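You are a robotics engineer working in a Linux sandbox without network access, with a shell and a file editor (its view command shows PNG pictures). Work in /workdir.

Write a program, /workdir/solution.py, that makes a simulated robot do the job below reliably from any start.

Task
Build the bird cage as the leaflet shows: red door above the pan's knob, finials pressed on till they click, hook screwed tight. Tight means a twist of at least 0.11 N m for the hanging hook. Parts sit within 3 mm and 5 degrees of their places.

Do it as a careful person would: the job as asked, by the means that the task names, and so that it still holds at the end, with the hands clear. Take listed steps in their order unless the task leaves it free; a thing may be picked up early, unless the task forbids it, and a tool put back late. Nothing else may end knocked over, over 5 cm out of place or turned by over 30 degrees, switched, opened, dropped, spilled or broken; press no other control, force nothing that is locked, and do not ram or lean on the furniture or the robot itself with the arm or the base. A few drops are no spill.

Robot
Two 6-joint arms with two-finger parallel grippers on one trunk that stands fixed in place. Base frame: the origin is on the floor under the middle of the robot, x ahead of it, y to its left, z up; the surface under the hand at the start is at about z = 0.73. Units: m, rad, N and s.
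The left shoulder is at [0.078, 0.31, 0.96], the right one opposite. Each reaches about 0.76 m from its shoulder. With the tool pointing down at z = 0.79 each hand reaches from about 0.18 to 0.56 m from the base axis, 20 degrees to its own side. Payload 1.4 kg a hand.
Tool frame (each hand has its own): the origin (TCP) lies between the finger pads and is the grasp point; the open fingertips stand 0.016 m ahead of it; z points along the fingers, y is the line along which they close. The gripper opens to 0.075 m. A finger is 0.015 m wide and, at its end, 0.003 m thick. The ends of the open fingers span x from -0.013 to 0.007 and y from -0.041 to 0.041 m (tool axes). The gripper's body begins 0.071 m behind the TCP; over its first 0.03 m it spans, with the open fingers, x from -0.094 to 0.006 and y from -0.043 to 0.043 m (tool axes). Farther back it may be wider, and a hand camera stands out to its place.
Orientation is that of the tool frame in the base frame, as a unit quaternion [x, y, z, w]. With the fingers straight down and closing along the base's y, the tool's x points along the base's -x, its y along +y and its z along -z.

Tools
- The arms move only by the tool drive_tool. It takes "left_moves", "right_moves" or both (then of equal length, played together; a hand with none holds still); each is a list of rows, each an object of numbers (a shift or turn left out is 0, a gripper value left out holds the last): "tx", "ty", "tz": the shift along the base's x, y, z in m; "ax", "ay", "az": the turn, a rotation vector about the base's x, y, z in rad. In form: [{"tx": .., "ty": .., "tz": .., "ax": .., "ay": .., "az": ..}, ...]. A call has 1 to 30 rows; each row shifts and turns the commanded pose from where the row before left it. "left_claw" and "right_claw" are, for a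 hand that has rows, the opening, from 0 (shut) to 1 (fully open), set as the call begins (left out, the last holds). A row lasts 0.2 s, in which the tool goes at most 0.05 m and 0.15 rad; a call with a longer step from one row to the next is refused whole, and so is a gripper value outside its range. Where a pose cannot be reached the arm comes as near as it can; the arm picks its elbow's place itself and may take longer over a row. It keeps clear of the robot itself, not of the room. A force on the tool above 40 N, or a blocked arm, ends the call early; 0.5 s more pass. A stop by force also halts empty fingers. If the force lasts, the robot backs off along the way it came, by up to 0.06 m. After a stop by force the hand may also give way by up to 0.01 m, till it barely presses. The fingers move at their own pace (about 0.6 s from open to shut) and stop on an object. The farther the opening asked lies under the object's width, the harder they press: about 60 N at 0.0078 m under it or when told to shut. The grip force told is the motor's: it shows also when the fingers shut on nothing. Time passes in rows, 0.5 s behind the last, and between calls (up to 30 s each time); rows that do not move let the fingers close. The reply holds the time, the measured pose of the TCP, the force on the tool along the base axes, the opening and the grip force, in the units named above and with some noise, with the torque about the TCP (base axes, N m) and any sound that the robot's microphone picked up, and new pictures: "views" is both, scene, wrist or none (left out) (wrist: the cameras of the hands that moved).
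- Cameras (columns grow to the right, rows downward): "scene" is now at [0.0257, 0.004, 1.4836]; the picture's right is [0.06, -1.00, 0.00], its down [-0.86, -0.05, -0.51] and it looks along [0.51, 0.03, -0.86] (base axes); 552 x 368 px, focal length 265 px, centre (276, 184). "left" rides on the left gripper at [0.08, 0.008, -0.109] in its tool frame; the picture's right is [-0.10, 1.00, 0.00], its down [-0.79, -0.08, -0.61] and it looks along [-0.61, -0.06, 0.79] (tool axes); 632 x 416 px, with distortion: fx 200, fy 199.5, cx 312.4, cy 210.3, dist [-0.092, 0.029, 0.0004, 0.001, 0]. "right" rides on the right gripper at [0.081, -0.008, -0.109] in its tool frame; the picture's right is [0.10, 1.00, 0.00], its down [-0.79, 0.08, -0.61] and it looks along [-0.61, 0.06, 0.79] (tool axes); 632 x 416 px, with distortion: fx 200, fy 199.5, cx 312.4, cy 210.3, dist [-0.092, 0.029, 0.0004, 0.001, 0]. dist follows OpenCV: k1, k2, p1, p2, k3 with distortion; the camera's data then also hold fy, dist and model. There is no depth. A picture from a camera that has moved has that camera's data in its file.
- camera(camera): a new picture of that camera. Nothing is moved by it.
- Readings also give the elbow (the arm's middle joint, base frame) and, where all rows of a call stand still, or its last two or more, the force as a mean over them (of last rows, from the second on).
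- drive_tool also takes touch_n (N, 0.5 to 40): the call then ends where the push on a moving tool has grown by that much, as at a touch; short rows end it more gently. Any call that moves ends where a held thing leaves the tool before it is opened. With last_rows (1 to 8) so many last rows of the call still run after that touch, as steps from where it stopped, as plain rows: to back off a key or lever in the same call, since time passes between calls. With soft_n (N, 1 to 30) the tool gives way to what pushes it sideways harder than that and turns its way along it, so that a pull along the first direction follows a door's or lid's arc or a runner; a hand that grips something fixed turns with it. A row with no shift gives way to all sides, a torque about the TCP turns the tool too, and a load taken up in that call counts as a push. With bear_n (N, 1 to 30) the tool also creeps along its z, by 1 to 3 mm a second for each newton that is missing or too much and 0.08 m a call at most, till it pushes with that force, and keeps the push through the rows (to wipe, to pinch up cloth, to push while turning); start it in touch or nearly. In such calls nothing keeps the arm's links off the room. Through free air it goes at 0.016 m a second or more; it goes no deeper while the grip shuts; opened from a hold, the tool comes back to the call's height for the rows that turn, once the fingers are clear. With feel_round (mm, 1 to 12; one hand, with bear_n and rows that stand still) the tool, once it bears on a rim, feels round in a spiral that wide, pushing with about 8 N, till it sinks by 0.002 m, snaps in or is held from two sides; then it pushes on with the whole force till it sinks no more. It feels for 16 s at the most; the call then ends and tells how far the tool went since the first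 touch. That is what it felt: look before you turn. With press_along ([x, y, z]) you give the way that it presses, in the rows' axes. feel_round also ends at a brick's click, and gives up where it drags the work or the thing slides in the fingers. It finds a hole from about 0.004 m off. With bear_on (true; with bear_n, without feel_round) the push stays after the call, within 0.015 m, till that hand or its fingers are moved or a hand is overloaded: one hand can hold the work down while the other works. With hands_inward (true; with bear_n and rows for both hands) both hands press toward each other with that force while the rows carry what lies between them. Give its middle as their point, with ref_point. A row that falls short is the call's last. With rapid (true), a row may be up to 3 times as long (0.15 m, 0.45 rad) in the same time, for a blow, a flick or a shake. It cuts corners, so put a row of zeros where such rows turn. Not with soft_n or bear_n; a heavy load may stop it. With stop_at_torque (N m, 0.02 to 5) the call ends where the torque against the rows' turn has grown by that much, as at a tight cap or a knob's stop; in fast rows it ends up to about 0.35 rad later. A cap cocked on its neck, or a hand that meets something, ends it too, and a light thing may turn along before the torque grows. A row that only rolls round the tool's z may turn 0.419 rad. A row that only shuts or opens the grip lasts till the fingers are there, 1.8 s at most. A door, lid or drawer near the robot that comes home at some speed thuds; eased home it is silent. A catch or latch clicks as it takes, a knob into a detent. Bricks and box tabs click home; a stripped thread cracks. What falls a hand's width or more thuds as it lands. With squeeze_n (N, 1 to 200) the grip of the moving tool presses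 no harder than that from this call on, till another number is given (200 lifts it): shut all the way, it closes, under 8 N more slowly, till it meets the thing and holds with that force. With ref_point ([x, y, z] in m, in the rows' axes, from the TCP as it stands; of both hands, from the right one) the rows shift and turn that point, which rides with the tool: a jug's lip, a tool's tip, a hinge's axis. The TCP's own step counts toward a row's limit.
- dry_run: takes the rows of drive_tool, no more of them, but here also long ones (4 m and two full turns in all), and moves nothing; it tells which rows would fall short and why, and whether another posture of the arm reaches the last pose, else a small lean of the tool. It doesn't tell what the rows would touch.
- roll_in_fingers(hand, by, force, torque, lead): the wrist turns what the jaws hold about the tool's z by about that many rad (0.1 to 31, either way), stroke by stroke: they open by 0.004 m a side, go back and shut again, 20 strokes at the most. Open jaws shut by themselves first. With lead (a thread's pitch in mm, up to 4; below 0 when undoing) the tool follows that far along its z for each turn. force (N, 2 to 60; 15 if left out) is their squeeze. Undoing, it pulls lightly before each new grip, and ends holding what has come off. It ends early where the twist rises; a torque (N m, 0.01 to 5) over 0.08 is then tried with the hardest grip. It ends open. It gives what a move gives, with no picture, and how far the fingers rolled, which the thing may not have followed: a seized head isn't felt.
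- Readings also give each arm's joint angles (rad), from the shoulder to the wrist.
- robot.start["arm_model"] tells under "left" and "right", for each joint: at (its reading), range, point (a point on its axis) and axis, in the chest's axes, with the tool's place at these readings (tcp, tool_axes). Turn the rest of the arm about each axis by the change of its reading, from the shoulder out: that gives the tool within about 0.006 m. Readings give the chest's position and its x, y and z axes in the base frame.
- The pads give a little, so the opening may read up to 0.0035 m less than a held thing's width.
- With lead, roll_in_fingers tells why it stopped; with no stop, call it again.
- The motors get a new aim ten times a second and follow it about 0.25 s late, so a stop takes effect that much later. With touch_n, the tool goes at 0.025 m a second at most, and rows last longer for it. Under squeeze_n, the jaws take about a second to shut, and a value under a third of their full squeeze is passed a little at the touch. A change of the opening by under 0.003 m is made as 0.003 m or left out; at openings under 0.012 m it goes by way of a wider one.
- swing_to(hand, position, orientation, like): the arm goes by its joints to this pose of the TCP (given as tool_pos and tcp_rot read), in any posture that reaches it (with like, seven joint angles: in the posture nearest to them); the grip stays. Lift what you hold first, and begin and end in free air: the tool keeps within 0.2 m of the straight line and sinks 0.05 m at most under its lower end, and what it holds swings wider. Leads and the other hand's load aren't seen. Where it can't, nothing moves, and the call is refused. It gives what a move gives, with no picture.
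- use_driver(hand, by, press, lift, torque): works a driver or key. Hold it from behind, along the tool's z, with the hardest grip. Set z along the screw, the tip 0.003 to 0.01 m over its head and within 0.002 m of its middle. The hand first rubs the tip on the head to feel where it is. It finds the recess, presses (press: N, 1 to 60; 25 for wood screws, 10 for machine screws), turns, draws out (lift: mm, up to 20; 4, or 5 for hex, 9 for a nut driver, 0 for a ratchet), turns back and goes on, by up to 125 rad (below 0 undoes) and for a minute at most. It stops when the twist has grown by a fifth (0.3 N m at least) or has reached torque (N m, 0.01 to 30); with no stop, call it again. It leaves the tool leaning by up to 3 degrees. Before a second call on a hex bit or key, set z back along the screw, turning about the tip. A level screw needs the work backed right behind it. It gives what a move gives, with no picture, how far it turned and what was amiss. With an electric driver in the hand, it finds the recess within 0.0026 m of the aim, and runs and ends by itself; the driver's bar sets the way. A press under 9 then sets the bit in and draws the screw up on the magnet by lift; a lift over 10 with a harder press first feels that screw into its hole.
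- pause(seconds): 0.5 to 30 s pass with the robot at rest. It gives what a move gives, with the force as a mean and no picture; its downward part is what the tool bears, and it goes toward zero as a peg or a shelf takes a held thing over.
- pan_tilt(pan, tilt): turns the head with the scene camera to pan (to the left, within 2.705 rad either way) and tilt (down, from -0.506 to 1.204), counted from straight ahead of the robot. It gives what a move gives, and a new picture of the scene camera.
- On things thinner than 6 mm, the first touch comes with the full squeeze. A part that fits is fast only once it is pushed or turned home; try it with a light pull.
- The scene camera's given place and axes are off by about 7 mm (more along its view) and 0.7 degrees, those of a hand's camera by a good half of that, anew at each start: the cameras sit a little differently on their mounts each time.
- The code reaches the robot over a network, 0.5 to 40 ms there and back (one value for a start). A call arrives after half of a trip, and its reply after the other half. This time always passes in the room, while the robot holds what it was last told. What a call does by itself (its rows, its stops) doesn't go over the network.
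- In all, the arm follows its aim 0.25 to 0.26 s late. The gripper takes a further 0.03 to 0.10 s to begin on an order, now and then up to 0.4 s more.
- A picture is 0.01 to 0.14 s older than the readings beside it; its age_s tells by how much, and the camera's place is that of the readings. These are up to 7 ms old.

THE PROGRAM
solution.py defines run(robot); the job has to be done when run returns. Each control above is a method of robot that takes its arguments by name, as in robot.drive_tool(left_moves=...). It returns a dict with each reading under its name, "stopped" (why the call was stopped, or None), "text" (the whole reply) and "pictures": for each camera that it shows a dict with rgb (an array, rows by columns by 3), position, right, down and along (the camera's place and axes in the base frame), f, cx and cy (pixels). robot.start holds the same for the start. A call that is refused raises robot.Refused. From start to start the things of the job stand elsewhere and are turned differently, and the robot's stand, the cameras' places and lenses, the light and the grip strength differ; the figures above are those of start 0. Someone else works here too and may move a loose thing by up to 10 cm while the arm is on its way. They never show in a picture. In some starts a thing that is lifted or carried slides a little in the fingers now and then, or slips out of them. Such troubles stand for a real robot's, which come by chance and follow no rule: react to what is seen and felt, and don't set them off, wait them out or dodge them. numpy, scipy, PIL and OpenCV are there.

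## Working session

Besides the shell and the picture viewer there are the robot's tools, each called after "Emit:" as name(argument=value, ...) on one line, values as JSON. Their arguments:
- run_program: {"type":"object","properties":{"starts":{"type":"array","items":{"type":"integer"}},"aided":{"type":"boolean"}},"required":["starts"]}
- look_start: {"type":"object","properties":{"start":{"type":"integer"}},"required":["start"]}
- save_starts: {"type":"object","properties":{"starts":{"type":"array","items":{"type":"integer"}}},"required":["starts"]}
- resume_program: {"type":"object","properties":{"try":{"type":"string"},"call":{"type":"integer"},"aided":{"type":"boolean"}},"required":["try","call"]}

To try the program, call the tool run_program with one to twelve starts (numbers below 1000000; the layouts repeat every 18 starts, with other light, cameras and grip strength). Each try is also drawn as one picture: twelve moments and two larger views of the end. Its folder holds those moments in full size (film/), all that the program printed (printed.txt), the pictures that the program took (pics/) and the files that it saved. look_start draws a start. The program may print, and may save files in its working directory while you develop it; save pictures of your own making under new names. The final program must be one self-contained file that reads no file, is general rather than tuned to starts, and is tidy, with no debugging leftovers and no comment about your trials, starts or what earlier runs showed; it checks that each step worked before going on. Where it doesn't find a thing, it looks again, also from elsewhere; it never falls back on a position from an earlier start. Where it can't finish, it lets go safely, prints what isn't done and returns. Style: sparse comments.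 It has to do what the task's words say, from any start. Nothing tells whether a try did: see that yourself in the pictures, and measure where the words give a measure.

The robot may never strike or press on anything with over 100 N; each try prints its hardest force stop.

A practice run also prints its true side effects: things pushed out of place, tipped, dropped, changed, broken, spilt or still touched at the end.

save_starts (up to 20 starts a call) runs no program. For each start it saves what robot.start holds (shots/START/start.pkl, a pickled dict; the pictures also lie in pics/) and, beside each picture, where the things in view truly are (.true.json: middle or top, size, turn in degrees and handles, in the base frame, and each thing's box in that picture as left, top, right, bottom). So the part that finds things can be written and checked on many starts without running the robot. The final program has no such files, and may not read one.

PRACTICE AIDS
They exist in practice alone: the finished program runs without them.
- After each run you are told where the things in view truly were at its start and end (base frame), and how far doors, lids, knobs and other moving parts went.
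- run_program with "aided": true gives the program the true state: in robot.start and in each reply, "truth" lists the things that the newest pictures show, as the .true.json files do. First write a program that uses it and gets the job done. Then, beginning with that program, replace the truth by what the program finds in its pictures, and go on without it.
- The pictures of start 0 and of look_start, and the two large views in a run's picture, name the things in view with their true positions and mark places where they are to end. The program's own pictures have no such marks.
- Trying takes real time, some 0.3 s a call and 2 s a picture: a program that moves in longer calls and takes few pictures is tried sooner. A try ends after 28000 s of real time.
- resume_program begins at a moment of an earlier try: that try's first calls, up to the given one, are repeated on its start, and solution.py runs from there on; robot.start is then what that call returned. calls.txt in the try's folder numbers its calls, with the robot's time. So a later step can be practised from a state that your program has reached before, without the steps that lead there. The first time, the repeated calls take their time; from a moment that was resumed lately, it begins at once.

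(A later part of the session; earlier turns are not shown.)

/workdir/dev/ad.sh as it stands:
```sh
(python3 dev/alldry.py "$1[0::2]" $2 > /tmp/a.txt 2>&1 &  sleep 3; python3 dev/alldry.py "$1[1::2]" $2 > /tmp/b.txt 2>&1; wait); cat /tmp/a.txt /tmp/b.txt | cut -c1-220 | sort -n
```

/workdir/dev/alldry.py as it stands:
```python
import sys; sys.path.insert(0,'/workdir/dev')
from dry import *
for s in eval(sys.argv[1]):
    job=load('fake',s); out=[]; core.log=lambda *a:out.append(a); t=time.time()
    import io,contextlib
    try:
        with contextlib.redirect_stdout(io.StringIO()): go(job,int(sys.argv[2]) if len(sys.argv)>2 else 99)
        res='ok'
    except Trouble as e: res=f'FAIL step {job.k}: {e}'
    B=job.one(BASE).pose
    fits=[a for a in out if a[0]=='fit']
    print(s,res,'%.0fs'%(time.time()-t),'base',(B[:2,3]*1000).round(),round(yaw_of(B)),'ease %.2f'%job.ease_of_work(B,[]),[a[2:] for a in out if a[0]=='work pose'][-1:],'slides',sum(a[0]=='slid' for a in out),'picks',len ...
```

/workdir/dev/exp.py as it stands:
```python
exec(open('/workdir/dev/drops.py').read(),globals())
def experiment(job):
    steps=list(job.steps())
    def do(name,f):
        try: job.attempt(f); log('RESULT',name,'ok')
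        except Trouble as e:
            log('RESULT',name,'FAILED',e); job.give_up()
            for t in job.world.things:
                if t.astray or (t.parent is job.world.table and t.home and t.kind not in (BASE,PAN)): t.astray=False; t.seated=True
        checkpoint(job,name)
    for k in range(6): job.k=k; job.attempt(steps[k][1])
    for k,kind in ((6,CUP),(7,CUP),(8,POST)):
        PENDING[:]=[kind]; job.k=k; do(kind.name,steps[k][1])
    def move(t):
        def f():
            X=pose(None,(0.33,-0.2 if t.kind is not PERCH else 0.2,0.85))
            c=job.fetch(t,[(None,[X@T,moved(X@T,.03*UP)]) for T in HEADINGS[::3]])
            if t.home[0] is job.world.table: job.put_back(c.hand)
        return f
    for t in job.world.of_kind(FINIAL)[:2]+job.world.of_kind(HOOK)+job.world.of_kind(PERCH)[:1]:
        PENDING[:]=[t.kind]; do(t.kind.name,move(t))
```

```bash
cd /workdir && ls && cat dev/cfg.txt && wc -l src/*.py && cat dev/build.py && cat dev/wrapper.py
```

```text
dev
pics
runs
shots
solution.py
src
src_bak_026
start0
v
dict(resume=('026_start79',513))
   191 src/a_geo.py
   215 src/b_parts.py
   238 src/c_view.py
    88 src/d_arm.py
   298 src/e_world.py
   159 src/f_find.py
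   198 src/g_plan.py
   158 src/h_hand.py
   171 src/i_grip.py
   548 src/j_work.py
   609 src/k_job.py
  2873 total
import glob
def source(): return ''.join(open(f).read() for f in sorted(glob.glob('/workdir/src/*.py')))
if __name__=='__main__': open('/workdir/dev/core.py','w').write(source())
import sys
sys.path.insert(0,'/workdir/dev')
from harness import *
CFG=eval(open('/workdir/dev/cfg.txt').read())
def run(robot):
    job=begin(robot,CFG.get('resume'))
    try:
        if CFG.get('exp'):
            exec(open('/workdir/dev/exp.py').read(),globals()); return experiment(job)
        if CFG.get('resume') and any(t.astray for t in job.world.things): job.recover()
        for k,(name,step) in enumerate(job.steps()):
            if k<getattr(job,'k',0): continue
            if k>=CFG.get('stop',99): break
            job.k=k; job.attempt(step); job.k=k+1; checkpoint(job,f'step {k} done')
    except Exception:
        log(traceback.format_exc()); print(traceback.format_exc()[-200:])
```

```bash
cd /workdir && export OMP_NUM_THREADS=1 && python3 dev/build.py && time bash dev/ad.sh "range(18)" 2>&1 | tail -30
```

```text
0 ok 16s base [410.  50.] -82 ease 0.42 [(np.float64(0.3), np.float64(0.3), np.float64(0.3))] slides 6 picks 20  told 2 relays 1 low []
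1 ok 18s base [370.  50.] -75 ease 0.49 [(np.float64(0.43), np.float64(0.43), np.float64(0.43))] slides 5 picks 20 early told 2 relays 1 low []
2 ok 21s base [390.  -0.] -83 ease 0.43 [(np.float64(0.42), np.float64(0.42), np.float64(0.42))] slides 16 picks 20 early told 2 relays 1 low []
3 ok 22s base [370.  50.] -75 ease 0.49 [(np.float64(0.43), np.float64(0.43), np.float64(0.43))] slides 5 picks 20 early told 2 relays 1 low []
4 ok 22s base [380.  50.] -83 ease 0.49 [(np.float64(0.42), np.float64(0.43), np.float64(0.42))] slides 6 picks 20  told 2 relays 1 low []
5 ok 19s base [370.  40.] -75 ease 0.50 [(np.float64(0.44), np.float64(0.44), np.float64(0.44))] slides 5 picks 20  told 2 relays 1 low []
6 ok 15s base [380.  -0.] -83 ease 0.43 [(np.float64(0.43), np.float64(0.43), np.float64(0.43))] slides 6 picks 20  told 2 relays 1 low []
7 ok 16s base [380. -50.] -90 ease 0.44 [(np.float64(0.42), np.float64(0.42), np.float64(0.42))] slides 10 picks 20 early told 2 relays 1 low []
8 ok 14s base [400. -80.] -97 ease 0.33 [(np.float64(0.33), np.float64(0.33), np.float64(0.33))] slides 4 picks 20  told 2 relays 1 low []
9 ok 16s base [370. -30.] -90 ease 0.42 [(np.float64(0.42), np.float64(0.42), np.float64(0.42))] slides 5 picks 21  told 2 relays 1 low []
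10 ok 17s base [380. -70.] -97 ease 0.45 [(np.float64(0.45), np.float64(0.45), np.float64(0.45))] slides 7 picks 20 early told 2 relays 1 low []
11 ok 15s base [370.  50.] -75 ease 0.49 [(np.float64(0.43), np.float64(0.43), np.float64(0.43))] slides 5 picks 20  told 2 relays 1 low []
12 ok 14s base [370. -30.] -90 ease 0.42 [(np.float64(0.42), np.float64(0.42), np.float64(0.42))] slides 5 picks 20  told 2 relays 1 low []
13 ok 17s base [370. 100.] -75 ease 0.35 [(np.float64(0.15), np.float64(0.15), np.float64(0.15))] slides 5 picks 20 early told 2 relays 1 low [('finial', -0.26)]
14 ok 14s base [410.  20.] -75 ease 0.39 [(np.float64(0.39), np.float64(0.4), np.float64(0.39))] slides 4 picks 20  told 2 relays 1 low []
15 ok 17s base [390. -60.] -98 ease 0.44 [(np.float64(0.44), np.float64(0.44), np.float64(0.44))] slides 5 picks 20  told 2 relays 1 low []
16 ok 15s base [370. -30.] -98 ease 0.42 [(np.float64(0.38), np.float64(0.42), np.float64(0.38))] slides 5 picks 20  told 2 relays 1 low []
17 ok 17s base [440.  50.] -75 ease 0.31 [(np.float64(0.24), np.float64(0.24), np.float64(0.24))] slides 5 picks 20 early told 2 relays 1 low [('finial', -0.24)]
real	2m42.897s
user	5m8.117s
sys	0m1.274s
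```

```bash
cd /workdir && cat src/a_geo.py src/b_parts.py
```

```text
import re
from collections import Counter
from contextlib import suppress
from copy import copy
from functools import cache, cached_property, partial
from itertools import islice, product

import cv2
import numpy as np
from scipy.ndimage import gaussian_filter1d
from scipy.sparse import coo_matrix
from scipy.sparse.csgraph import dijkstra
from scipy.spatial.distance import cdist
from scipy.spatial.transform import Rotation

MM = 0.001
EYE = np.eye(4)
UP = np.array([0.0, 0.0, 1.0])
DOWN = np.diag([-1.0, 1.0, -1.0])


# ---------------------------------------------------------------- rigid motions

def rot(v):
    return cv2.Rodrigues(np.asarray(v, float))[0]


def rotvec(R):
    return Rotation.from_matrix(R).as_rotvec()


def rx(deg):
    return rot([np.radians(deg), 0, 0])


def ry(deg):
    return rot([0, np.radians(deg), 0])


def rz(deg):
    return rot([0, 0, np.radians(deg)])


def pose(R=None, p=(0, 0, 0)):
    M = np.eye(4)
    if R is not None:
        M[:3, :3] = R
    M[:3, 3] = p
    return M


def shift(x, y, z):
    return pose(None, (x, y, z))


def moved(T, offset):
    T = np.array(T)
    T[..., :3, 3] += offset
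    return T


def inv(M):
    return pose(M[:3, :3].T, -M[:3, :3].T @ M[:3, 3])


def apply(M, P):
    return np.asarray(P, float) @ np.swapaxes(M[..., :3, :3], -1, -2) + M[..., :3, 3]


def twist(v):
    return pose(rot(v[3:]), v[:3])


def untwist(M):
    return np.r_[M[:3, 3], rotvec(M[:3, :3])]


def skew(v):
    return np.array([[0, -v[2], v[1]], [v[2], 0, -v[0]], [-v[1], v[0], 0]])


def adjoint(M):
    A = np.zeros((6, 6))
    A[:3, :3] = A[3:, 3:] = M[:3, :3]
    A[:3, 3:] = skew(M[:3, 3]) @ M[:3, :3]
    return A


def unit(v):
    v = np.asarray(v, float)
    return v / np.maximum(np.linalg.norm(v, axis=-1, keepdims=True), 1e-12)


def bounds(P):
    return P.min(0), P.max(0)


def yaw_of(M):
    return np.degrees(np.arctan2(M[1, 0], M[0, 0]))


def tilt_of(M):
    return np.degrees(np.arccos(np.clip(M[2, 2], -1, 1)))


def roll_of(M):
    return np.degrees(np.arctan2(M[2, 1], -M[2, 0]))


def wrap(deg, period=360):
    return (deg + period / 2) % period - period / 2


def between(A, B, t):
    return pose(rot(t * rotvec(B[:3, :3] @ A[:3, :3].T)) @ A[:3, :3], A[:3, 3] + t * (B[:3, 3] - A[:3, 3]))


# ---------------------------------------------------------------- meshes (built in mm)

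ANY, WOOD, CANE, BRASS, IVORY, CHINA, STEEL, SLATE, BLACK, RED, BLUE, BEECH = range(12)


def loft(rings, stuff, closed=True):
    """Quads between counter-clockwise rings of points, listed from the bottom up."""
    rings = np.asarray(rings, float)
    stuffs = np.broadcast_to(stuff, len(rings) - 1)
    n = rings.shape[1]
    faces = [([a[i], a[(i + 1) % n], b[(i + 1) % n], b[i]], s)
             for a, b, s in zip(rings, rings[1:], stuffs) for i in range(n)]
    if closed:
        for ring, s in ((rings[0][::-1], stuffs[0]), (rings[-1], stuffs[-1])):
            faces += [([ring[0], ring[i], ring[i + 1], ring[min(i + 2, n - 1)]], s) for i in range(1, n - 1, 2)]
    return [faces]


def rect(x0, x1, y0, y1, z):
    (x0, x1), (y0, y1) = sorted((x0, x1)), sorted((y0, y1))
    return [(x0, y0, z), (x1, y0, z), (x1, y1, z), (x0, y1, z)]


def box(x0, x1, y0, y1, z0, z1, stuff):
    return loft([rect(x0, x1, y0, y1, z0), rect(x0, x1, y0, y1, z1)], stuff)


def lathe(profile, stuff, at=(0, 0), n=20, closed=True):
    a = (np.arange(n) + 0.5) * 2 * np.pi / n
    return loft([np.c_[at[0] + r * np.cos(a), at[1] + r * np.sin(a), np.full(n, z)] for r, z in profile], stuff, closed)


def placed(solids, R=None, p=(0, 0, 0)):
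    M = pose(R, p)
    return [[(apply(M, quad), s) for quad, s in faces] for faces in solids]


def rod(a, b, r, stuff, n=6):
    d = np.subtract(b, a, dtype=float)
    R = Rotation.align_vectors([d], [UP])[0].as_matrix()
    return placed(lathe([(r, 0), (r, np.linalg.norm(d))], stuff, n=n), R, a)


class Mesh:
    """Quads for ray casting and their edges. Edges of 'plain' solids only hide things."""

    def __init__(self, solids, plain=()):
        quads, stuffs, edges, sides = [], [], [], []
        for k, faces in enumerate(list(solids) + list(plain)):
            seen = {}
            for quad, stuff in faces:
                keys = [tuple(np.round(v, 4) + 0.0) for v in quad]
                for i in range(4):
                    a, b = keys[i], keys[(i + 1) % 4]
                    if a != b and k < len(solids):
                        if (b, a) in seen:
                            edges.append((quad[i], quad[(i + 1) % 4]))
                            sides.append((seen[b, a], len(quads)))
                        seen[a, b] = len(quads)
                quads.append(quad)
                stuffs.append(stuff)
        self.quads = np.array(quads) * MM
        self.stuff = np.array(stuffs)
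        q = self.quads
        cross = np.cross(q[:, 2] - q[:, 0], q[:, 3] - q[:, 1])
        self.area = np.linalg.norm(cross, axis=1) / 2
        self.normals = unit(cross)
        self.edges = np.array(edges).reshape(-1, 2, 3) * MM
        self.sides = np.array(sides, int).reshape(-1, 2)
        a, b = self.sides.T
        self.sharp = ((self.normals[a] * self.normals[b]).sum(1) < 0.45) | (self.stuff[a] != self.stuff[b])
        self.low, self.high = q.min((0, 1)), q.max((0, 1))
        self.corners = np.array([[x, y, z] for x in (self.low[0], self.high[0])
                                 for y in (self.low[1], self.high[1]) for z in (self.low[2], self.high[2])])


# ---------------------------------------------------------------- the kit (mm)

SIGNS = (-1, 1)
QUARTERS = np.array([(a, b, 0) for a in SIGNS for b in SIGNS])


class Kind:
    """Shape of a part. Blocks (x0, x1, y0, y1, z0, z1, corner radius) stand in for it in clearance checks."""

    def __init__(self, name, solids, blocks, turns, plain=(), mass=0.03):
        self.name, self.turns, self.mass = name, turns, mass
        self.mesh = Mesh(solids, plain)
        blocks = np.array([tuple(b) + (0,) * (7 - len(b)) for b in blocks], float) * MM
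        self.centres = (blocks[:, 0:6:2] + blocks[:, 1:6:2]) / 2
        self.halves = np.abs(blocks[:, 0:6:2] - blocks[:, 1:6:2]) / 2
        self.radii = blocks[:, 6]
        self.low, self.high = (self.centres - self.halves).min(0), (self.centres + self.halves).max(0)
        points = []
        for centre, half, radius in zip(self.centres, self.halves, self.radii):
            grid = np.stack(np.meshgrid(*(np.linspace(-h, h, 2 + int(h / 0.009)) for h in half)), -1).reshape(-1, 3)
            grid = grid[(np.abs(grid) > half - 1e-6).any(1)]
            if radius:
                grid[:, :2] = unit(grid[:, :2]) * np.minimum(np.linalg.norm(grid[:, :2], axis=1, keepdims=True), radius)
            points.append(centre + grid)
        self.points = np.concatenate(points)

    def distance(self, P):
        x, y, z = (np.abs(P[:, k] - self.centres[:, k, None]) - self.halves[:, k, None] for k in range(3))
        r = self.radii[:, None]
        flat = np.sqrt(np.maximum(x + r, 0) ** 2 + np.maximum(y + r, 0) ** 2) - r
        return np.sqrt((np.maximum(flat, 0) ** 2 + np.maximum(z, 0) ** 2).min(0))

    def symmetries(self):
        return [pose(rz(a)) for a in np.arange(0, 360, 360 / (self.turns or 24))]


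def boxes(blocks, stuff):
    return [solid for b in blocks for solid in box(*b, stuff)]


def drum(r, z0, z1, x=0):
    return x - r, x + r, -r, r, z0, z1, r


def make_base():
    floor, back, beam = (-103, 103, -83, 83, 0, 7.2), (-77, 77, 59, 83, 7.2, 45.8), (-77, 77, -83, -59, 27.2, 45.8)
    sides = [(s * 77, s * 103, -83, 83, 7.2, 45.8) for s in SIGNS]
    ledges = [(s * 71.4, s * 77, -59, 59, 28.8, 37) for s in SIGNS]
    walls = [(s * a, s * b, -83, 83, 7.2, 45.8) for s in SIGNS for a, b in ((77, 83.8), (96.2, 103))]
    walls += [(s * 83.8, s * 96.2, a, b, 7.2, 45.8) for s in SIGNS for a, b in ((-83, -76.2), (-63.8, 63.8), (76.2, 83))]
    return Kind('base', boxes([floor, back, beam] + walls + ledges, WOOD), [floor, back, beam] + sides + ledges, 1, mass=0.5)


def make_pan():
    board, knob = (-85, 85, -75.3, -70.8, 0.8, 19), (-10.2, 10.2, -93.5, -75.3, 3.8, 16.3)
    tray = loft([rect(-74, 74, -70.9, 69.2, 0), rect(-74, 74, -70.9, 69.2, 15.6),
                 rect(-73, 73, -70.85, 68.2, 15.6), rect(-73, 73, -70.85, 68.2, 2.4)], STEEL)
    walls = [(s * 73, s * 74, -71, 69, 0, 15.6) for s in SIGNS] + [(-74, 74, 68, 69, 0, 15.6), (-74, 74, -71, 69, 0, 2.4)]
    return Kind('pan', tray + box(*board, WOOD) + box(*knob, BRASS), walls + [board, knob], 1, mass=0.15)


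def make_grate():
    solids = boxes([(-67.3, 67.3, 13.1 * i - 1.8, 13.1 * i + 1.8, 0.5, 4.6) for i in range(-3, 4)], CANE)
    for s in SIGNS:
        solids += boxes([(s * 67.3, s * 76.2, -58.2, 58.2, 0, 5.5), (-67.3, 67.3, s * 50.5, s * 58.2, 0, 5.5)], CANE)
        solids += lathe([(20.7, 7), (20.7, 16), (16.8, 16), (16.8, 7)], WOOD, (40 * s, 0), closed=False)
    discs = [solid for s in SIGNS for solid in lathe([(20.5, 4.6), (20.5, 7)], CANE, (40 * s, 0))]
    return Kind('grate', solids, [(-76, 76, -58, 58, 0, 5.5)] + [drum(20.7, 5, 16, 40 * s) for s in SIGNS], 2, discs, 0.05)


def make_cup():
    profile = [(15.5, 0), (17.2, 20), (17.5, 24.3), (18, 30), (16.5, 30), (14, 2)]
    return Kind('cup', lathe(profile, [CHINA, BLUE, CHINA, CHINA, CHINA], n=24), [drum(18, 0, 30)], 0)


def make_post():
    solids = boxes([(-6, 6, -6, 6, 31.8, 171.3), (-5.9, 5.9, -5.9, 5.9, 0, 31.8)], WOOD)
    solids += boxes([(a * 3.8, a * 10.7, b * 3.8, b * 10.7, 31.8, 171.3) for a in SIGNS for b in SIGNS], WOOD)
    solids += lathe([(3.9, 171.3), (3.9, 188.8), (2, 193)], CANE, n=14)
    return Kind('post', solids, [(-10.7, 10.7, -10.7, 10.7, 32, 171), (-6, 6, -6, 6, 0, 32), drum(4, 171, 193)], 4, mass=0.04)


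def make_panel(name, half, bars, pitch, extra=(), blocks=(), turns=2):
    frame = [(s * (half - 9.9), s * half, -2.9, 2.9, 0, 139) for s in SIGNS]
    frame += [(9.9 - half, half - 9.9, -2.9, 2.9, a, b) for a, b in ((0, 14.3), (78.6, 86), (125.6, 139))]
    rods = [solid for i in range(bars) for solid in
            lathe([(1.6, 14.3), (1.6, 125.6)], CANE, ((i - (bars - 1) / 2) * pitch, 0), n=4)]
    return Kind(name, boxes(frame, CANE) + list(extra), [(-half, half, -2.9, 2.9, 0, 139)] + list(blocks), turns, rods, 0.04)


def make_short():
    cradles = [(x + a, x + b, 2.9, 14.7, z0, z1) for x in (-28, 28)
               for a, b, z0, z1 in ((-8.6, 8.6, 78.4, 86.4), (-8.6, -6, 86.4, 95.5), (6, 8.6, 86.4, 95.5))]
    return make_panel('short panel', 63.5, 8, 12, boxes(cradles, WOOD), cradles, 1)


def make_door():
    frame = [(s * 25, s * 30, -2.6, 2.6, 15, 72) for s in SIGNS] + [(-25, 25, -2.6, 2.6, a, a + 5) for a in (15, 67)]
    return make_panel('door panel', 83.5, 11, 12.3, boxes(frame, RED))


def make_roof():
    solids = box(-103, 103, -83, 83, 0, 8.2, WOOD) + loft([rect(-72.3, 72.3, -60, 60, 8.2), rect(-10, 10, -8, 8, 32.5)], CANE)
    solids += lathe([(13.9, 30), (13.9, 46.8)], WOOD) + lathe([(2.4, 46.8), (2.4, 57.5)], BRASS, n=10)
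    for x in (-90, 90):
        for y in (-70, 70):
            solids += lathe([(4.6, 8.2), (4.6, 8.3)], ANY, (x, y), n=12)
    steps = [(-x, x, -0.83 * x, 0.83 * x, 8, z) for x, z in ((62, 15), (45, 22), (28, 28))]
    return Kind('roof', solids, [(-103, 103, -83, 83, 0, 8.2), drum(13.9, 28, 46.8), drum(2.5, 47, 58)] + steps, 2, mass=0.2)


def make_hook():
    arc = [(13.8 * np.cos(a), 0, 42.1 + 13.8 * np.sin(a)) for a in np.radians(np.linspace(-50, 180, 9))]
    wire = [(0, 0, 19.6), (0, 0, 26.3)] + arc
    solids = placed(lathe([(12.7, 0), (12.7, 15), (3, 19.6)], BRASS, n=8), rz(22.5))
    solids += [solid for a, b in zip(wire, wire[1:]) for solid in rod(a, b, 2.1, BRASS)]
    return Kind('hook', solids, [drum(12, 0, 17), (-16, 16, -2, 2, 28, 58), drum(3, 17, 28)], 1)


def make_holder(name, blocks, turns=2):
    return Kind(name, boxes(blocks, SLATE), blocks, turns)


BASE, PAN, GRATE, CUP, POST, ROOF, HOOK = (make() for make in (make_base, make_pan, make_grate, make_cup, make_post, make_roof, make_hook))
SHORT, DOOR, LONG = make_short(), make_door(), make_panel('plain panel', 83.5, 11, 12.3)
PERCH = Kind('perch', placed(lathe([(4.9, -86), (4.9, 86)], BEECH, n=16), ry(90)), [(-86, 86, -4.9, 4.9, -4.9, 4.9)], 2)
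FINIAL = Kind('finial', lathe([(8.9, 0), (8.9, 13.2), (4.2, 16.7), (8.3, 20.5), (6.3, 25.6), (3.7, 28.1), (1, 30)], IVORY, n=16),
              [drum(8.9, 0, 30)], 0)
CAGE = make_holder('cage', [(-103, 103, -83, 83, 0, 207)])
BLOCK = make_holder('post block', [(-100.3, 100.3, -27, 27, 0, 37.4)])
STRIP = make_holder('strip', [(-110, 110, -24.8, 24.8, 0, 7)], 1)
REST = make_holder('perch rest', [(-59.4, 59.4, -32.2, 32.2, 0, 4.8)] + [
    (s * 54.8, s * 59.4, a, b, 4.8, 20.2) for s in SIGNS for a, b in ((-32.2, -25.5), (-14.5, 14.5), (25.5, 32.2))])
RACK = make_holder('rack', [(-85, 85, -100.4, 100.4, 0, 7.5)] + [
    (-85, 85, y + s * 3.9, y + s * 12.7, 7.5, 31) for y in 52.2 * np.arange(-1.5, 2) for s in SIGNS], 1)


def at(x, y, z, yaw=0):
    return pose(rz(yaw), np.multiply((x, y, z), MM))


def spread(x, y, z, roll, pitch, yaw):
    """Standard deviations given in mm and degrees."""
    return np.r_[np.multiply((x, y, z), MM), np.radians((roll, pitch, yaw))]


# How a dropped part can come to rest, if not just upright
FALLEN = {CUP: [rz(0), ry(85), ry(180)], FINIAL: [rz(0), ry(90)], POST: [ry(90)],
          HOOK: [rz(0)] + [ry(90) @ rz(roll) for roll in (-85, -45, 45, 85)]}


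def resting(kind, R):
    """Pose of a part that is turned by R and lies on the ground, with its middle over the origin."""
    low, high = bounds(kind.mesh.quads.reshape(-1, 3) @ R.T)
    return pose(R, -np.r_[(low[:2] + high[:2]) / 2, low[2]])


def settled(kind, X):
    """The pose of rest on the ground that is nearest to X."""
    change = min((tilt_of(R) - tilt_of(X) for R in FALLEN.get(kind, [EYE])), key=abs)
    R = rot(np.radians(change) * unit(np.cross(UP, X[:3, 2]))) @ X[:3, :3]
    return moved(resting(kind, R), (X - resting(kind, X[:3, :3]))[:3, 3] * (1, 1, 0))


# What stands in each holder, and how loosely
CONTENTS = {
    BLOCK: [(POST, at(x, 0, 5.8), spread(0.7, 0.7, 0.4, 0.7, 0.7, 5)) for x in (-78, -26, 26, 78)],
    RACK: [(kind, at(0, 52.2 * (i - 1.5), 7.7), spread(3, 0.6, 0.3, 1.5, 0.2, 0.4)) for i, kind in enumerate((SHORT, SHORT, LONG, DOOR))],
    REST: [(PERCH, at(0, y, 20.6), spread(3, 0.7, 0.5, 0.01, 0.3, 0.5)) for y in (-20, 20)],
    STRIP: [(FINIAL, at(x, 0, 7), spread(3, 3, 0.3, 0.3, 0.3, 0.01)) for x in (-88, -46, -4, 38)]
    + [(HOOK, at(86, 0, 7, -90), spread(3, 3, 0.3, 0.3, 0.3, 15))],
}


# ---------------------------------------------------------------- the hand (tool frame, mm)

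# Sections of a finger: z, from x, to x, thickness, share of that thickness at the back
FINGER_SECTIONS = ((-51.3, -47.6, 7.1, 23.3, 0.3), (-11.7, -26.8, 6.8, 7.3, 0.4), (12, -9.2, 7.5, 2.4, 0.7), (15.9, -4, 6.2, 2.5, 0.7))
FINGER_RINGS = np.array([[(a, 0.6, z), (b, 0.6, z), (b, 0.6 + t, z), (a, 0.6 + k * t, z)] for z, a, b, t, k in FINGER_SECTIONS])
OPEN_WIDTH = 0.075


def make_finger(side):
    rings = FINGER_RINGS if side > 0 else FINGER_RINGS[:, ::-1] * (1, -1, 1)
    triangles = [([q[0], q[i], q[i + 1], q[i + 1]], s) for q, s in loft(rings, BLACK)[0] for i in (1, 2)]
    return Mesh([triangles], box(-60, 13, 0, side * 25, -73, -49, BLACK))


FINGER_MESHES = [make_finger(s) for s in SIGNS]
PALM_MESH = Mesh([], boxes([(-94, 8, -46, 46, -84, -70), (-50, 12, -24, 24, -75, -57)], BLACK)
                 + lathe([(33, -200), (33, -80)], BLACK, (-44.5, 0), n=10))
LINK_MESH = Mesh([], lathe([(55, -40), (55, 290)], ANY, n=8))


def pad_points(width):
    """Points (m) close together on the inner faces of the fingers."""
    z, a, b = np.array(FINGER_SECTIONS)[:, :3].T
    spans = [(np.interp(h, z, a), np.interp(h, z, b), h) for h in np.arange(-51, 0, 7)]
    return np.array([(x, s * (width / MM / 2 + 0.6), h) for low, high, h in spans for x in np.linspace(low, high, 7) for s in SIGNS]) * MM


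@cache
def hand_balls(width):
    """Centres and radii (m) of balls that cover the hand."""
    rings = [a + (b - a) * t for a, b, n in zip(FINGER_RINGS, FINGER_RINGS[1:], (3, 3, 1)) for t in np.arange(n) / n]
    rings += [FINGER_RINGS[-1], np.array([(-58, 0.6, -66), (13, 0.6, -66), (13, 24, -66), (-58, 18, -66)])]
    skin = [r[i] + (r[j] - r[i]) * t for r in rings for i, j in ((0, 1), (3, 2)) for t in np.linspace(0, 1, 2 + int((r[1, 0] - r[0, 0]) / 14))]
    skin = np.c_[np.array(skin) + (0, width / MM / 2, 0), np.zeros(len(skin))]
    balls = [(x, y, -80, 10) for x in np.linspace(-85, 0, 5) for y in np.linspace(-36, 36, 5)]
    balls += [(x, y, -68, 10) for x in (-42, -20, 2) for y in (-14, 14)]
    balls += [(-44.5, 0, z, 36) for z in (-112, -140, -168)]
    balls += [(84, 0, -114, 22)] + [(x, 0, -132 + 0.2 * x, 12) for x in (0, 20, 40, 60)]
    return np.r_[skin, skin * (1, -1, 1, 1), balls] * MM
```

```bash
cd /workdir && cat src/c_view.py src/d_arm.py
```

```text
# ---------------------------------------------------------------- pictures

# log(R/G), log(G/B), log brightness against the table: means, then spreads
COLOURS = {
    WOOD: (0.62, 0.36, -0.35, 0.16, 0.16, 0.60),
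    CANE: (0.12, 0.66, 0.30, 0.09, 0.20, 0.60),
    BRASS: (0.20, 1.15, 0.00, 0.12, 0.50, 0.60),
    IVORY: (0.01, 0.10, 0.55, 0.05, 0.08, 0.35),
    CHINA: (-0.01, -0.03, 0.35, 0.05, 0.08, 0.40),
    STEEL: (-0.07, -0.08, 0.15, 0.06, 0.08, 0.55),
    SLATE: (0.02, 0.02, -0.60, 0.07, 0.08, 0.50),
    BLACK: (-0.02, -0.05, -1.00, 0.08, 0.10, 0.45),
    RED: (1.30, 0.05, -0.45, 0.40, 0.25, 0.50),
    BLUE: (-0.15, -0.45, -0.40, 0.15, 0.25, 0.45),
    BEECH: (0.14, 0.28, 0.00, 0.06, 0.08, 0.55),
}
COLOUR_TABLE = np.array([(0, 0, 0, 9, 9, 9)] + [COLOURS[s] for s in sorted(COLOURS)], np.float32)


class Picture:
    def __init__(self, camera, data):
        self.camera = camera
        self.f = np.array([data['f'], data.get('fy', data['f'])], float)
        self.c = np.array([data['cx'], data['cy']]) - 0.5
        self.dist = np.asarray(data.get('dist', np.zeros(5)), float)
        axes = np.c_[data['right'], data['down'], data['along']]
        self.read = pose(Rotation.from_matrix(axes).as_matrix(), data['position'])
        rgb = data['rgb'].astype(np.float32)
        self.size = np.array(rgb.shape[1::-1])
        self.rgb = rgb / self.table_grey(rgb)

    @staticmethod
    def table_grey(rgb):
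        px = cv2.blur(rgb, (5, 5))[::4, ::4].reshape(-1, 3) + 1
        tone = np.log(px[:, :2] / px[:, 1:])
        lit = (px.mean(1) > 60) & (px.max(1) < 235)
        centre = np.zeros(2)
        for reach in (0.25, 0.12, 0.08):
            grey = lit & (np.abs(tone - centre).max(1) < reach)
            if grey.sum() < 50:
                return np.full(3, 110, np.float32)
            centre = np.median(tone[grey], 0)
        return (np.exp([centre[0], 0, -centre[1]]) * np.median(px[grey, 1])).astype(np.float32)

    def bend(self, xy):
        k1, k2, p1, p2, k3 = self.dist
        x, y = xy[..., 0], xy[..., 1]
        r2 = x * x + y * y
        g = 1 + r2 * (k1 + r2 * (k2 + r2 * k3))
        return np.stack([x * g + 2 * p1 * x * y + p2 * (r2 + 2 * x * x),
                         y * g + p1 * (r2 + 2 * y * y) + 2 * p2 * x * y], -1) * self.f + self.c

    def project(self, P):
        return self.bend(np.clip(P[..., :2] / np.maximum(P[..., 2:], 1e-4), -3, 3))

    def inside(self, uv, margin=2):
        return ((uv >= margin) & (uv <= self.size - 1 - margin)).all(-1)

    def sample(self, uv, image=None):
        image = self.rgb if image is None else image
        flat = uv.reshape(-1, 2).astype(np.float32)
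        n = len(flat)
        grid = np.zeros((n // 1024 + 1, 1024, 2), np.float32)
        grid.reshape(-1, 2)[:n] = flat
        out = cv2.remap(image, grid, None, cv2.INTER_LINEAR, borderMode=cv2.BORDER_REPLICATE)
        return out.reshape((-1,) + image.shape[2:])[:n].reshape(uv.shape[:-1] + image.shape[2:])


def tones(rgb):
    c = np.log(np.maximum(rgb, 0) + 0.04)
    return np.stack([c[..., 0] - c[..., 1], c[..., 1] - c[..., 2], np.log(np.maximum(rgb.mean(-1), 0) + 0.04)], -1)


def likeness(tone, stuff):
    """0 to 1: how well a colour suits a material."""
    t = COLOUR_TABLE[stuff]
    d2 = (((tone - t[..., :3]) / t[..., 3:]) ** 2).sum(-1)
    return 1 / (1 + (d2 / 7) ** 2)


def cast(xy, bodies):
    """First hit of each ray (x, y, 1) on bodies [(mesh, pose in the camera)]: depth, body, material, normal."""
    n = len(xy)
    depth, body, stuff, normal = np.full(n, 9.0), np.full(n, -1), np.zeros(n, int), np.zeros((n, 3))
    rays = np.c_[xy, np.ones(n)]
    for k, (mesh, M) in enumerate(bodies):
        c = apply(M, mesh.corners)
        if c[:, 2].max() < 0.005:
            continue
        near = np.arange(n)
        if c[:, 2].min() > 0.005:
            c = c[:, :2] / c[:, 2:]
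            near = np.flatnonzero(((xy >= c.min(0)) & (xy <= c.max(0))).all(1))
        if not len(near):
            continue
        N = mesh.normals @ M[:3, :3].T
        Q = apply(M, mesh.quads)
        d = (N * Q[:, 0]).sum(1)
        front = np.flatnonzero(d < 0)
        if not len(front):
            continue
        walls = np.cross(np.roll(Q[front], -1, 1), Q[front]).transpose(1, 2, 0).astype(np.float32)
        for part in np.array_split(near, len(near) * len(front) // 400000 + 1):
            r = rays[part].astype(np.float32)
            hit = r @ walls[0] >= 0
            for w in walls[1:]:
                hit &= r @ w >= 0
            i, f = np.nonzero(hit)
            i, f = part[i], front[f]
            t = d[f] / np.minimum((rays[i] * N[f]).sum(1), -1e-9)
            order = np.argsort(-t)
            order = order[t[order] < depth[i[order]]]
            i, f = i[order], f[order]
            depth[i], body[i], stuff[i], normal[i] = t[order], k, mesh.stuff[f], N[f]
    return depth, body, stuff, normal


class Outline:
    """Points along the visible edges of some bodies, and what the picture shows across each."""

    def __init__(self, pic, bodies, wanted, spacing=3.0):
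        found = [self.sample_edges(pic, k, *bodies[k], spacing) for k in wanted]
        body, edge, along, P, D = (np.concatenate(a) for a in zip(*found))
        xy = P[:, :2] / P[:, 2:]
        tangent = unit(D[:, :2] - xy * D[:, 2:])
        across = tangent[:, ::-1] * (1, -1) / pic.f[0]
        n = len(P)
        steps = (-0.15, 0.15, -1.8, 1.8)
        depth, owner, stuff, normal = (a.reshape((4, n) + a.shape[1:]) for a in
                                       cast(np.concatenate([xy + s * across for s in steps]), bodies))
        slack = 0.0004 + 0.008 * P[:, 2]
        own = (np.abs(depth[:2] - P[:, 2]) < slack) & (owner[:2] == body)
        shown = own.any(0) & (depth[:2].min(0) > P[:, 2] - slack)
        crease = (normal[0] * normal[1]).sum(1) < 0.8
        self.step = (stuff[0] != stuff[1])
        real = self.step | crease | (np.abs(depth[0] - depth[1]) > 0.004)
        alone = (stuff[0] == stuff[2]) & (stuff[1] == stuff[3])
        for a, b in ((0, 2), (1, 3)):
            alone &= self.step | ((normal[a] * normal[b]).sum(1) > 0.8)
        keep = shown & real & alone
        self.pic, self.step, self.usable = pic, self.step[keep], keep[keep]
        self.body, self.edge, self.along, self.P = body[keep], edge[keep], along[keep], P[keep]
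        self.stuff = stuff[:2, keep]
        xy, tangent = xy[keep], tangent[keep]
        self.uv = pic.bend(xy)
        self.tangent = unit(pic.bend(xy + 1e-4 * tangent) - self.uv)
        self.normal = self.tangent[:, ::-1] * (1, -1)
        # pixels across the edge per metre that the point moves in the camera's frame
        g = np.stack([((pic.project(self.P + 1e-5 * e) - self.uv) * self.normal).sum(1) for e in np.eye(3)], 1) / 1e-5
        self.gain = np.c_[g, np.cross(self.P, g)]

    @staticmethod
    def sample_edges(pic, k, mesh, M, spacing):
        eye = inv(M)[:3, 3]
        facing = ((eye - mesh.edges[:, :1]) * mesh.normals[mesh.sides]).sum(2) > 0
        index = np.flatnonzero(np.where(mesh.sharp, facing.any(1), facing[:, 0] != facing[:, 1]))
        E = apply(M, mesh.edges[index])
        far = np.linalg.norm(E, axis=2)
        angle = np.linalg.norm(E[:, 0] / far[:, :1] - E[:, 1] / far[:, 1:], axis=1)
        count = np.floor(angle * pic.f[0] / spacing + (index * 0.618) % 1).astype(int)
        row = np.repeat(np.arange(len(index)), count)
        s = (np.arange(len(row)) - np.repeat(np.cumsum(count) - count, count) + 0.5) / count[row]
        t = s * far[row, 0] / (s * far[row, 0] + (1 - s) * far[row, 1])
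        D = E[row, 1] - E[row, 0]
        P = E[row, 0] + t[:, None] * D
        ok = (P[:, 2] > 0.015) & pic.inside(pic.project(P), 4)
        return np.full(ok.sum(), k), index[row][ok], t[ok], P[ok], D[ok]

    def scan(self, reach, keep=5):
        """Colour steps within reach pixels of each point: their offsets and how well they suit the model."""
        s = np.arange(-2 * int(reach + 4), 2 * int(reach + 4) + 1) / 2
        line = self.uv[:, None] + s[:, None] * self.normal[:, None]
        colour = sum(self.pic.sample(line + t * self.tangent[:, None]) for t in (-1.2, 0, 1.2)) / 3
        slope = gaussian_filter1d(colour, 1.5, axis=1, order=1) * 2
        grey = slope.mean(2)
        power = np.sqrt(grey ** 2 + 4 * ((slope - grey[..., None]) ** 2).mean(2))
        mid, left, right = power[:, 5:-5], power[:, 4:-6], power[:, 6:-4]
        tone = tones(gaussian_filter1d(colour, 1.0, axis=1))
        before, after = tone[:, 1:-9], tone[:, 9:-1]
        a, b = self.stuff[0][:, None], self.stuff[1][:, None]
        fit = likeness(before, a) * likeness(after, b)
        for side, other, stuff, beyond in ((before, after, a, b), (after, before, b, a)):
            fit *= np.where(beyond == ANY, 1 - 0.8 * np.minimum(likeness(other, stuff) / likeness(side, stuff), 1), 1)
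        contrast = mid / (colour[:, 5:-5].mean(2) + 0.25)
        score = fit * contrast ** 2 / (contrast ** 2 + 0.035 ** 2) * ((mid > left) & (mid >= right))
        score *= self.pic.inside(line[:, 5:-5]) & self.usable[:, None]
        offset = s[5:-5] + 0.25 * (right - left) / np.maximum(2 * mid - left - right, 1e-6)
        best = np.argsort(-score, 1)[:, :keep]
        self.score = np.take_along_axis(score, best, 1)
        self.offset = np.where(self.score > 0, np.take_along_axis(offset, best, 1), 99)

    def pull(self, moved, sigma):
        """Soft matches for points that have moved by so many pixels: target offsets and weights."""
        sigma = np.broadcast_to(sigma, moved.shape)[:, None]
        w = self.score * np.exp(-0.5 * ((self.offset - moved[:, None]) / sigma) ** 2)
        total = w.sum(1)
        return (w * self.offset).sum(1) / np.maximum(total, 1e-9), total / (total + 0.15)

    def merit(self, moved, sigma):
        w = self.score * np.exp(-0.5 * ((self.offset - moved[..., None]) / sigma) ** 2)
        return np.log1p(w.max(-1) / 0.15)

    def agree(self, moved):
        w = self.score * np.exp(-0.5 * ((self.offset - moved[:, None]) / 1.0) ** 2)
        return np.minimum(w.max(1) / 0.4, 1)

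    def settle(self, A, z, sigmas, noise=2.0):
        """Robust fit of whitened unknowns z, which move the points by A z pixels."""
        for sigma in sigmas:
            target, w = self.pull(A @ z, sigma)
            w = w / (noise * max(sigma, 1)) ** 2
            z = np.linalg.solve((A.T * w) @ A + np.eye(len(z)), (A.T * w) @ target)
        return z

    def search(self, A, tries=4000):
        """Like settle, but from the best of many guesses drawn from the prior."""
        pick = np.random.default_rng(0).permutation(len(A))[:400]
        _, size, modes = np.linalg.svd(A[pick], full_matrices=False)
        spread = size / np.sqrt(len(pick))
        modes = modes[:max(1, min(8, (spread > 0.7).sum()))]
        sigma = float(np.clip(spread[0] / 5, 1.2, 3.5))
        grid = np.arange(-70, 71, dtype=float)
        table = self.merit(grid[:, None] + np.zeros(len(A)), sigma).T[pick].astype(np.float32)
        rng, B = np.random.default_rng(1), A[pick] @ modes.T
        Z = rng.normal(size=(tries, len(modes))) * 1.2
        Z[0] = 0
        for jitter in (0.35, 0.15, 0):
            cell = np.clip(np.rint(Z @ B.T).astype(int) + 70, 0, 140)
            value = table[np.arange(len(pick)), cell].sum(1) * 0.15 - 0.5 * (Z ** 2).sum(1)
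            Z = Z[np.argsort(-value)[:60]]
            if jitter:
                Z = np.r_[Z, np.repeat(Z, 25, 0) + rng.normal(size=(25 * len(Z), len(modes))) * jitter]
        starts = [np.zeros(A.shape[1])] + [z @ modes for z in Z[:1]] + [z @ modes for z in Z[5::12]]
        ends = [self.settle(A, z, (sigma, sigma, 2, 1.5, 1.2)) for z in starts]
        weight = 0.15 * len(pick) / len(A)
        return max(ends, key=lambda z: self.merit(A @ z, 1.2).sum() * weight - 0.5 * z @ z)


# ---------------------------------------------------------------- arm kinematics

UPPER, FORE, WRIST, CRANK = 0.264, 0.2523, 0.0739, 0.24
WRIST_TO_TCP = np.array([0.0445, 0.0, 0.166])
JOINT_LOW = np.array([-1.7, -1.5, 0.37, -1.536, -1.4, -2.059])
JOINT_HIGH = np.array([1.7, 2.0, 2.85, 1.536, 1.4, 2.059])
STIFFNESS = np.array([70.0, 70.0, 70.0, 11.0, 10.0, 9.0])


class Chain:
    """Joints: azimuth, shoulder, elbow, wrist pitch, wrist yaw, roll. Works on stacks of poses."""

    def __init__(self, start, side):
        points = np.array(start['arm_model'][side]['point'])
        self.foot = np.r_[points[0, :2], points[1, 2]] + start['chest position']
        self.sign = 1 if side == 'right' else -1

    def joints(self, reading):
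        q, s = np.array(reading), self.sign
        return np.array([s * q[0], q[1], q[3], q[4], s * (np.pi / 2 - q[5]), s * q[6]])

    def frames(self, q):
        """Tool poses, and a point on each joint's axis with that axis."""
        a, shoulder, elbow, pitch, yaw, roll = np.moveaxis(np.asarray(q, float)[..., None], -2, 0)
        out = np.concatenate([np.cos(a), np.sin(a), 0 * a], -1)
        left = np.cross(UP, out)

        def lean(angle):
            return out * np.sin(angle) + UP * np.cos(angle)

        S = self.foot + 0.02 * out
        E = S + UPPER * lean(shoulder)
        P = E + FORE * lean(shoulder + elbow - CRANK)
        ahead, pivot = lean(shoulder + elbow + pitch), lean(shoulder + elbow + pitch + np.pi / 2)
        W = P + WRIST * ahead
        z = ahead * np.cos(yaw) + left * np.sin(yaw)
        x = pivot * np.cos(roll) + np.cross(z, pivot) * np.sin(roll)
        T = np.zeros(z.shape[:-1] + (4, 4))
        T[..., :3, :3] = np.stack([x, np.cross(z, x), z], -1)
        T[..., :3, 3] = W + T[..., :3, :3] @ WRIST_TO_TCP
        T[..., 3, 3] = 1
        points = np.stack([self.foot + 0 * S, S, E, P, W, W], -2)
        return T, points, np.stack([UP + 0 * S, left, left, left, -pivot, z], -2)

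    def tool(self, q):
        return self.frames(q)[0]

    def solve(self, T):
        """Joint angles for tool poses; NaN beyond the arm's length."""
        x, z = T[..., :3, 0], T[..., :3, 2]
        W = T[..., :3, 3] - T[..., :3, :3] @ WRIST_TO_TCP - self.foot
        a = np.arctan2(W[..., 1], W[..., 0])
        out = np.stack([np.cos(a), np.sin(a), 0 * a], -1)
        lean = np.arctan2((z * out).sum(-1), z[..., 2]) % (2 * np.pi)
        yaw = np.arcsin(np.clip((z * np.cross(UP, out)).sum(-1), -1, 1))
        pivot = out * np.cos(lean)[..., None] - UP * np.sin(lean)[..., None]
        roll = np.arctan2((np.cross(pivot, x) * z).sum(-1), (pivot * x).sum(-1))
        r, h = (W * out).sum(-1) - 0.02 - WRIST * np.sin(lean), W[..., 2] - WRIST * np.cos(lean)
        c = (r * r + h * h - UPPER ** 2 - FORE ** 2) / (2 * UPPER * FORE)
        bend = np.where(np.abs(c) <= 1, np.arccos(np.clip(c, -1, 1)), np.nan)
        shoulder = np.arctan2(r, h) - np.arctan2(FORE * np.sin(bend), UPPER + FORE * np.cos(bend))
        return np.stack([a, shoulder, bend + CRANK, lean - shoulder - bend - CRANK, yaw, roll], -1)

    def jacobian(self, q):
        """Twist of the tool, in its own frame, per radian of each joint."""
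        T, points, axes = self.frames(q)
        return np.r_[T[:3, :3].T @ np.cross(axes, T[:3, 3] - points).T, T[:3, :3].T @ axes.T]

    def torques(self, q, force, point=(0, 0, 0)):
        """Joint torques that make a point of the tool push with this force (base axes)."""
        T, points, axes = self.frames(q)
        return (np.cross(apply(T, point)[..., None, :] - points, force) * axes).sum(-1)

    def gravity(self, q, load):
        """Rough torque on each joint from the links and from a load (kg) at the tool."""
        T, points, axes = self.frames(q)
        centres = np.array([points[1:3].mean(0), points[2:4].mean(0), points[3], apply(T, (-0.035, 0, -0.11)), T[:3, 3]])
        weights = np.outer([1.5, 1.0, 0.5, 0.9, load], -9.8 * UP)
        borne = np.array([1, 2, 3, 5, 5]) >= np.arange(6)[:, None]
        return ((np.cross(centres - points[:, None], weights) * axes[:, None]).sum(2) * borne).sum(1)


def joint_room(q):
    """How far joint angles are from their limits (rad); -1 where there is no solution."""
    stretch = 0.43 * (q[..., 2] - CRANK) ** 2 - 0.005
    return np.nan_to_num(np.minimum(np.minimum(q - JOINT_LOW, JOINT_HIGH - q).min(-1), stretch), nan=-1.0)
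```

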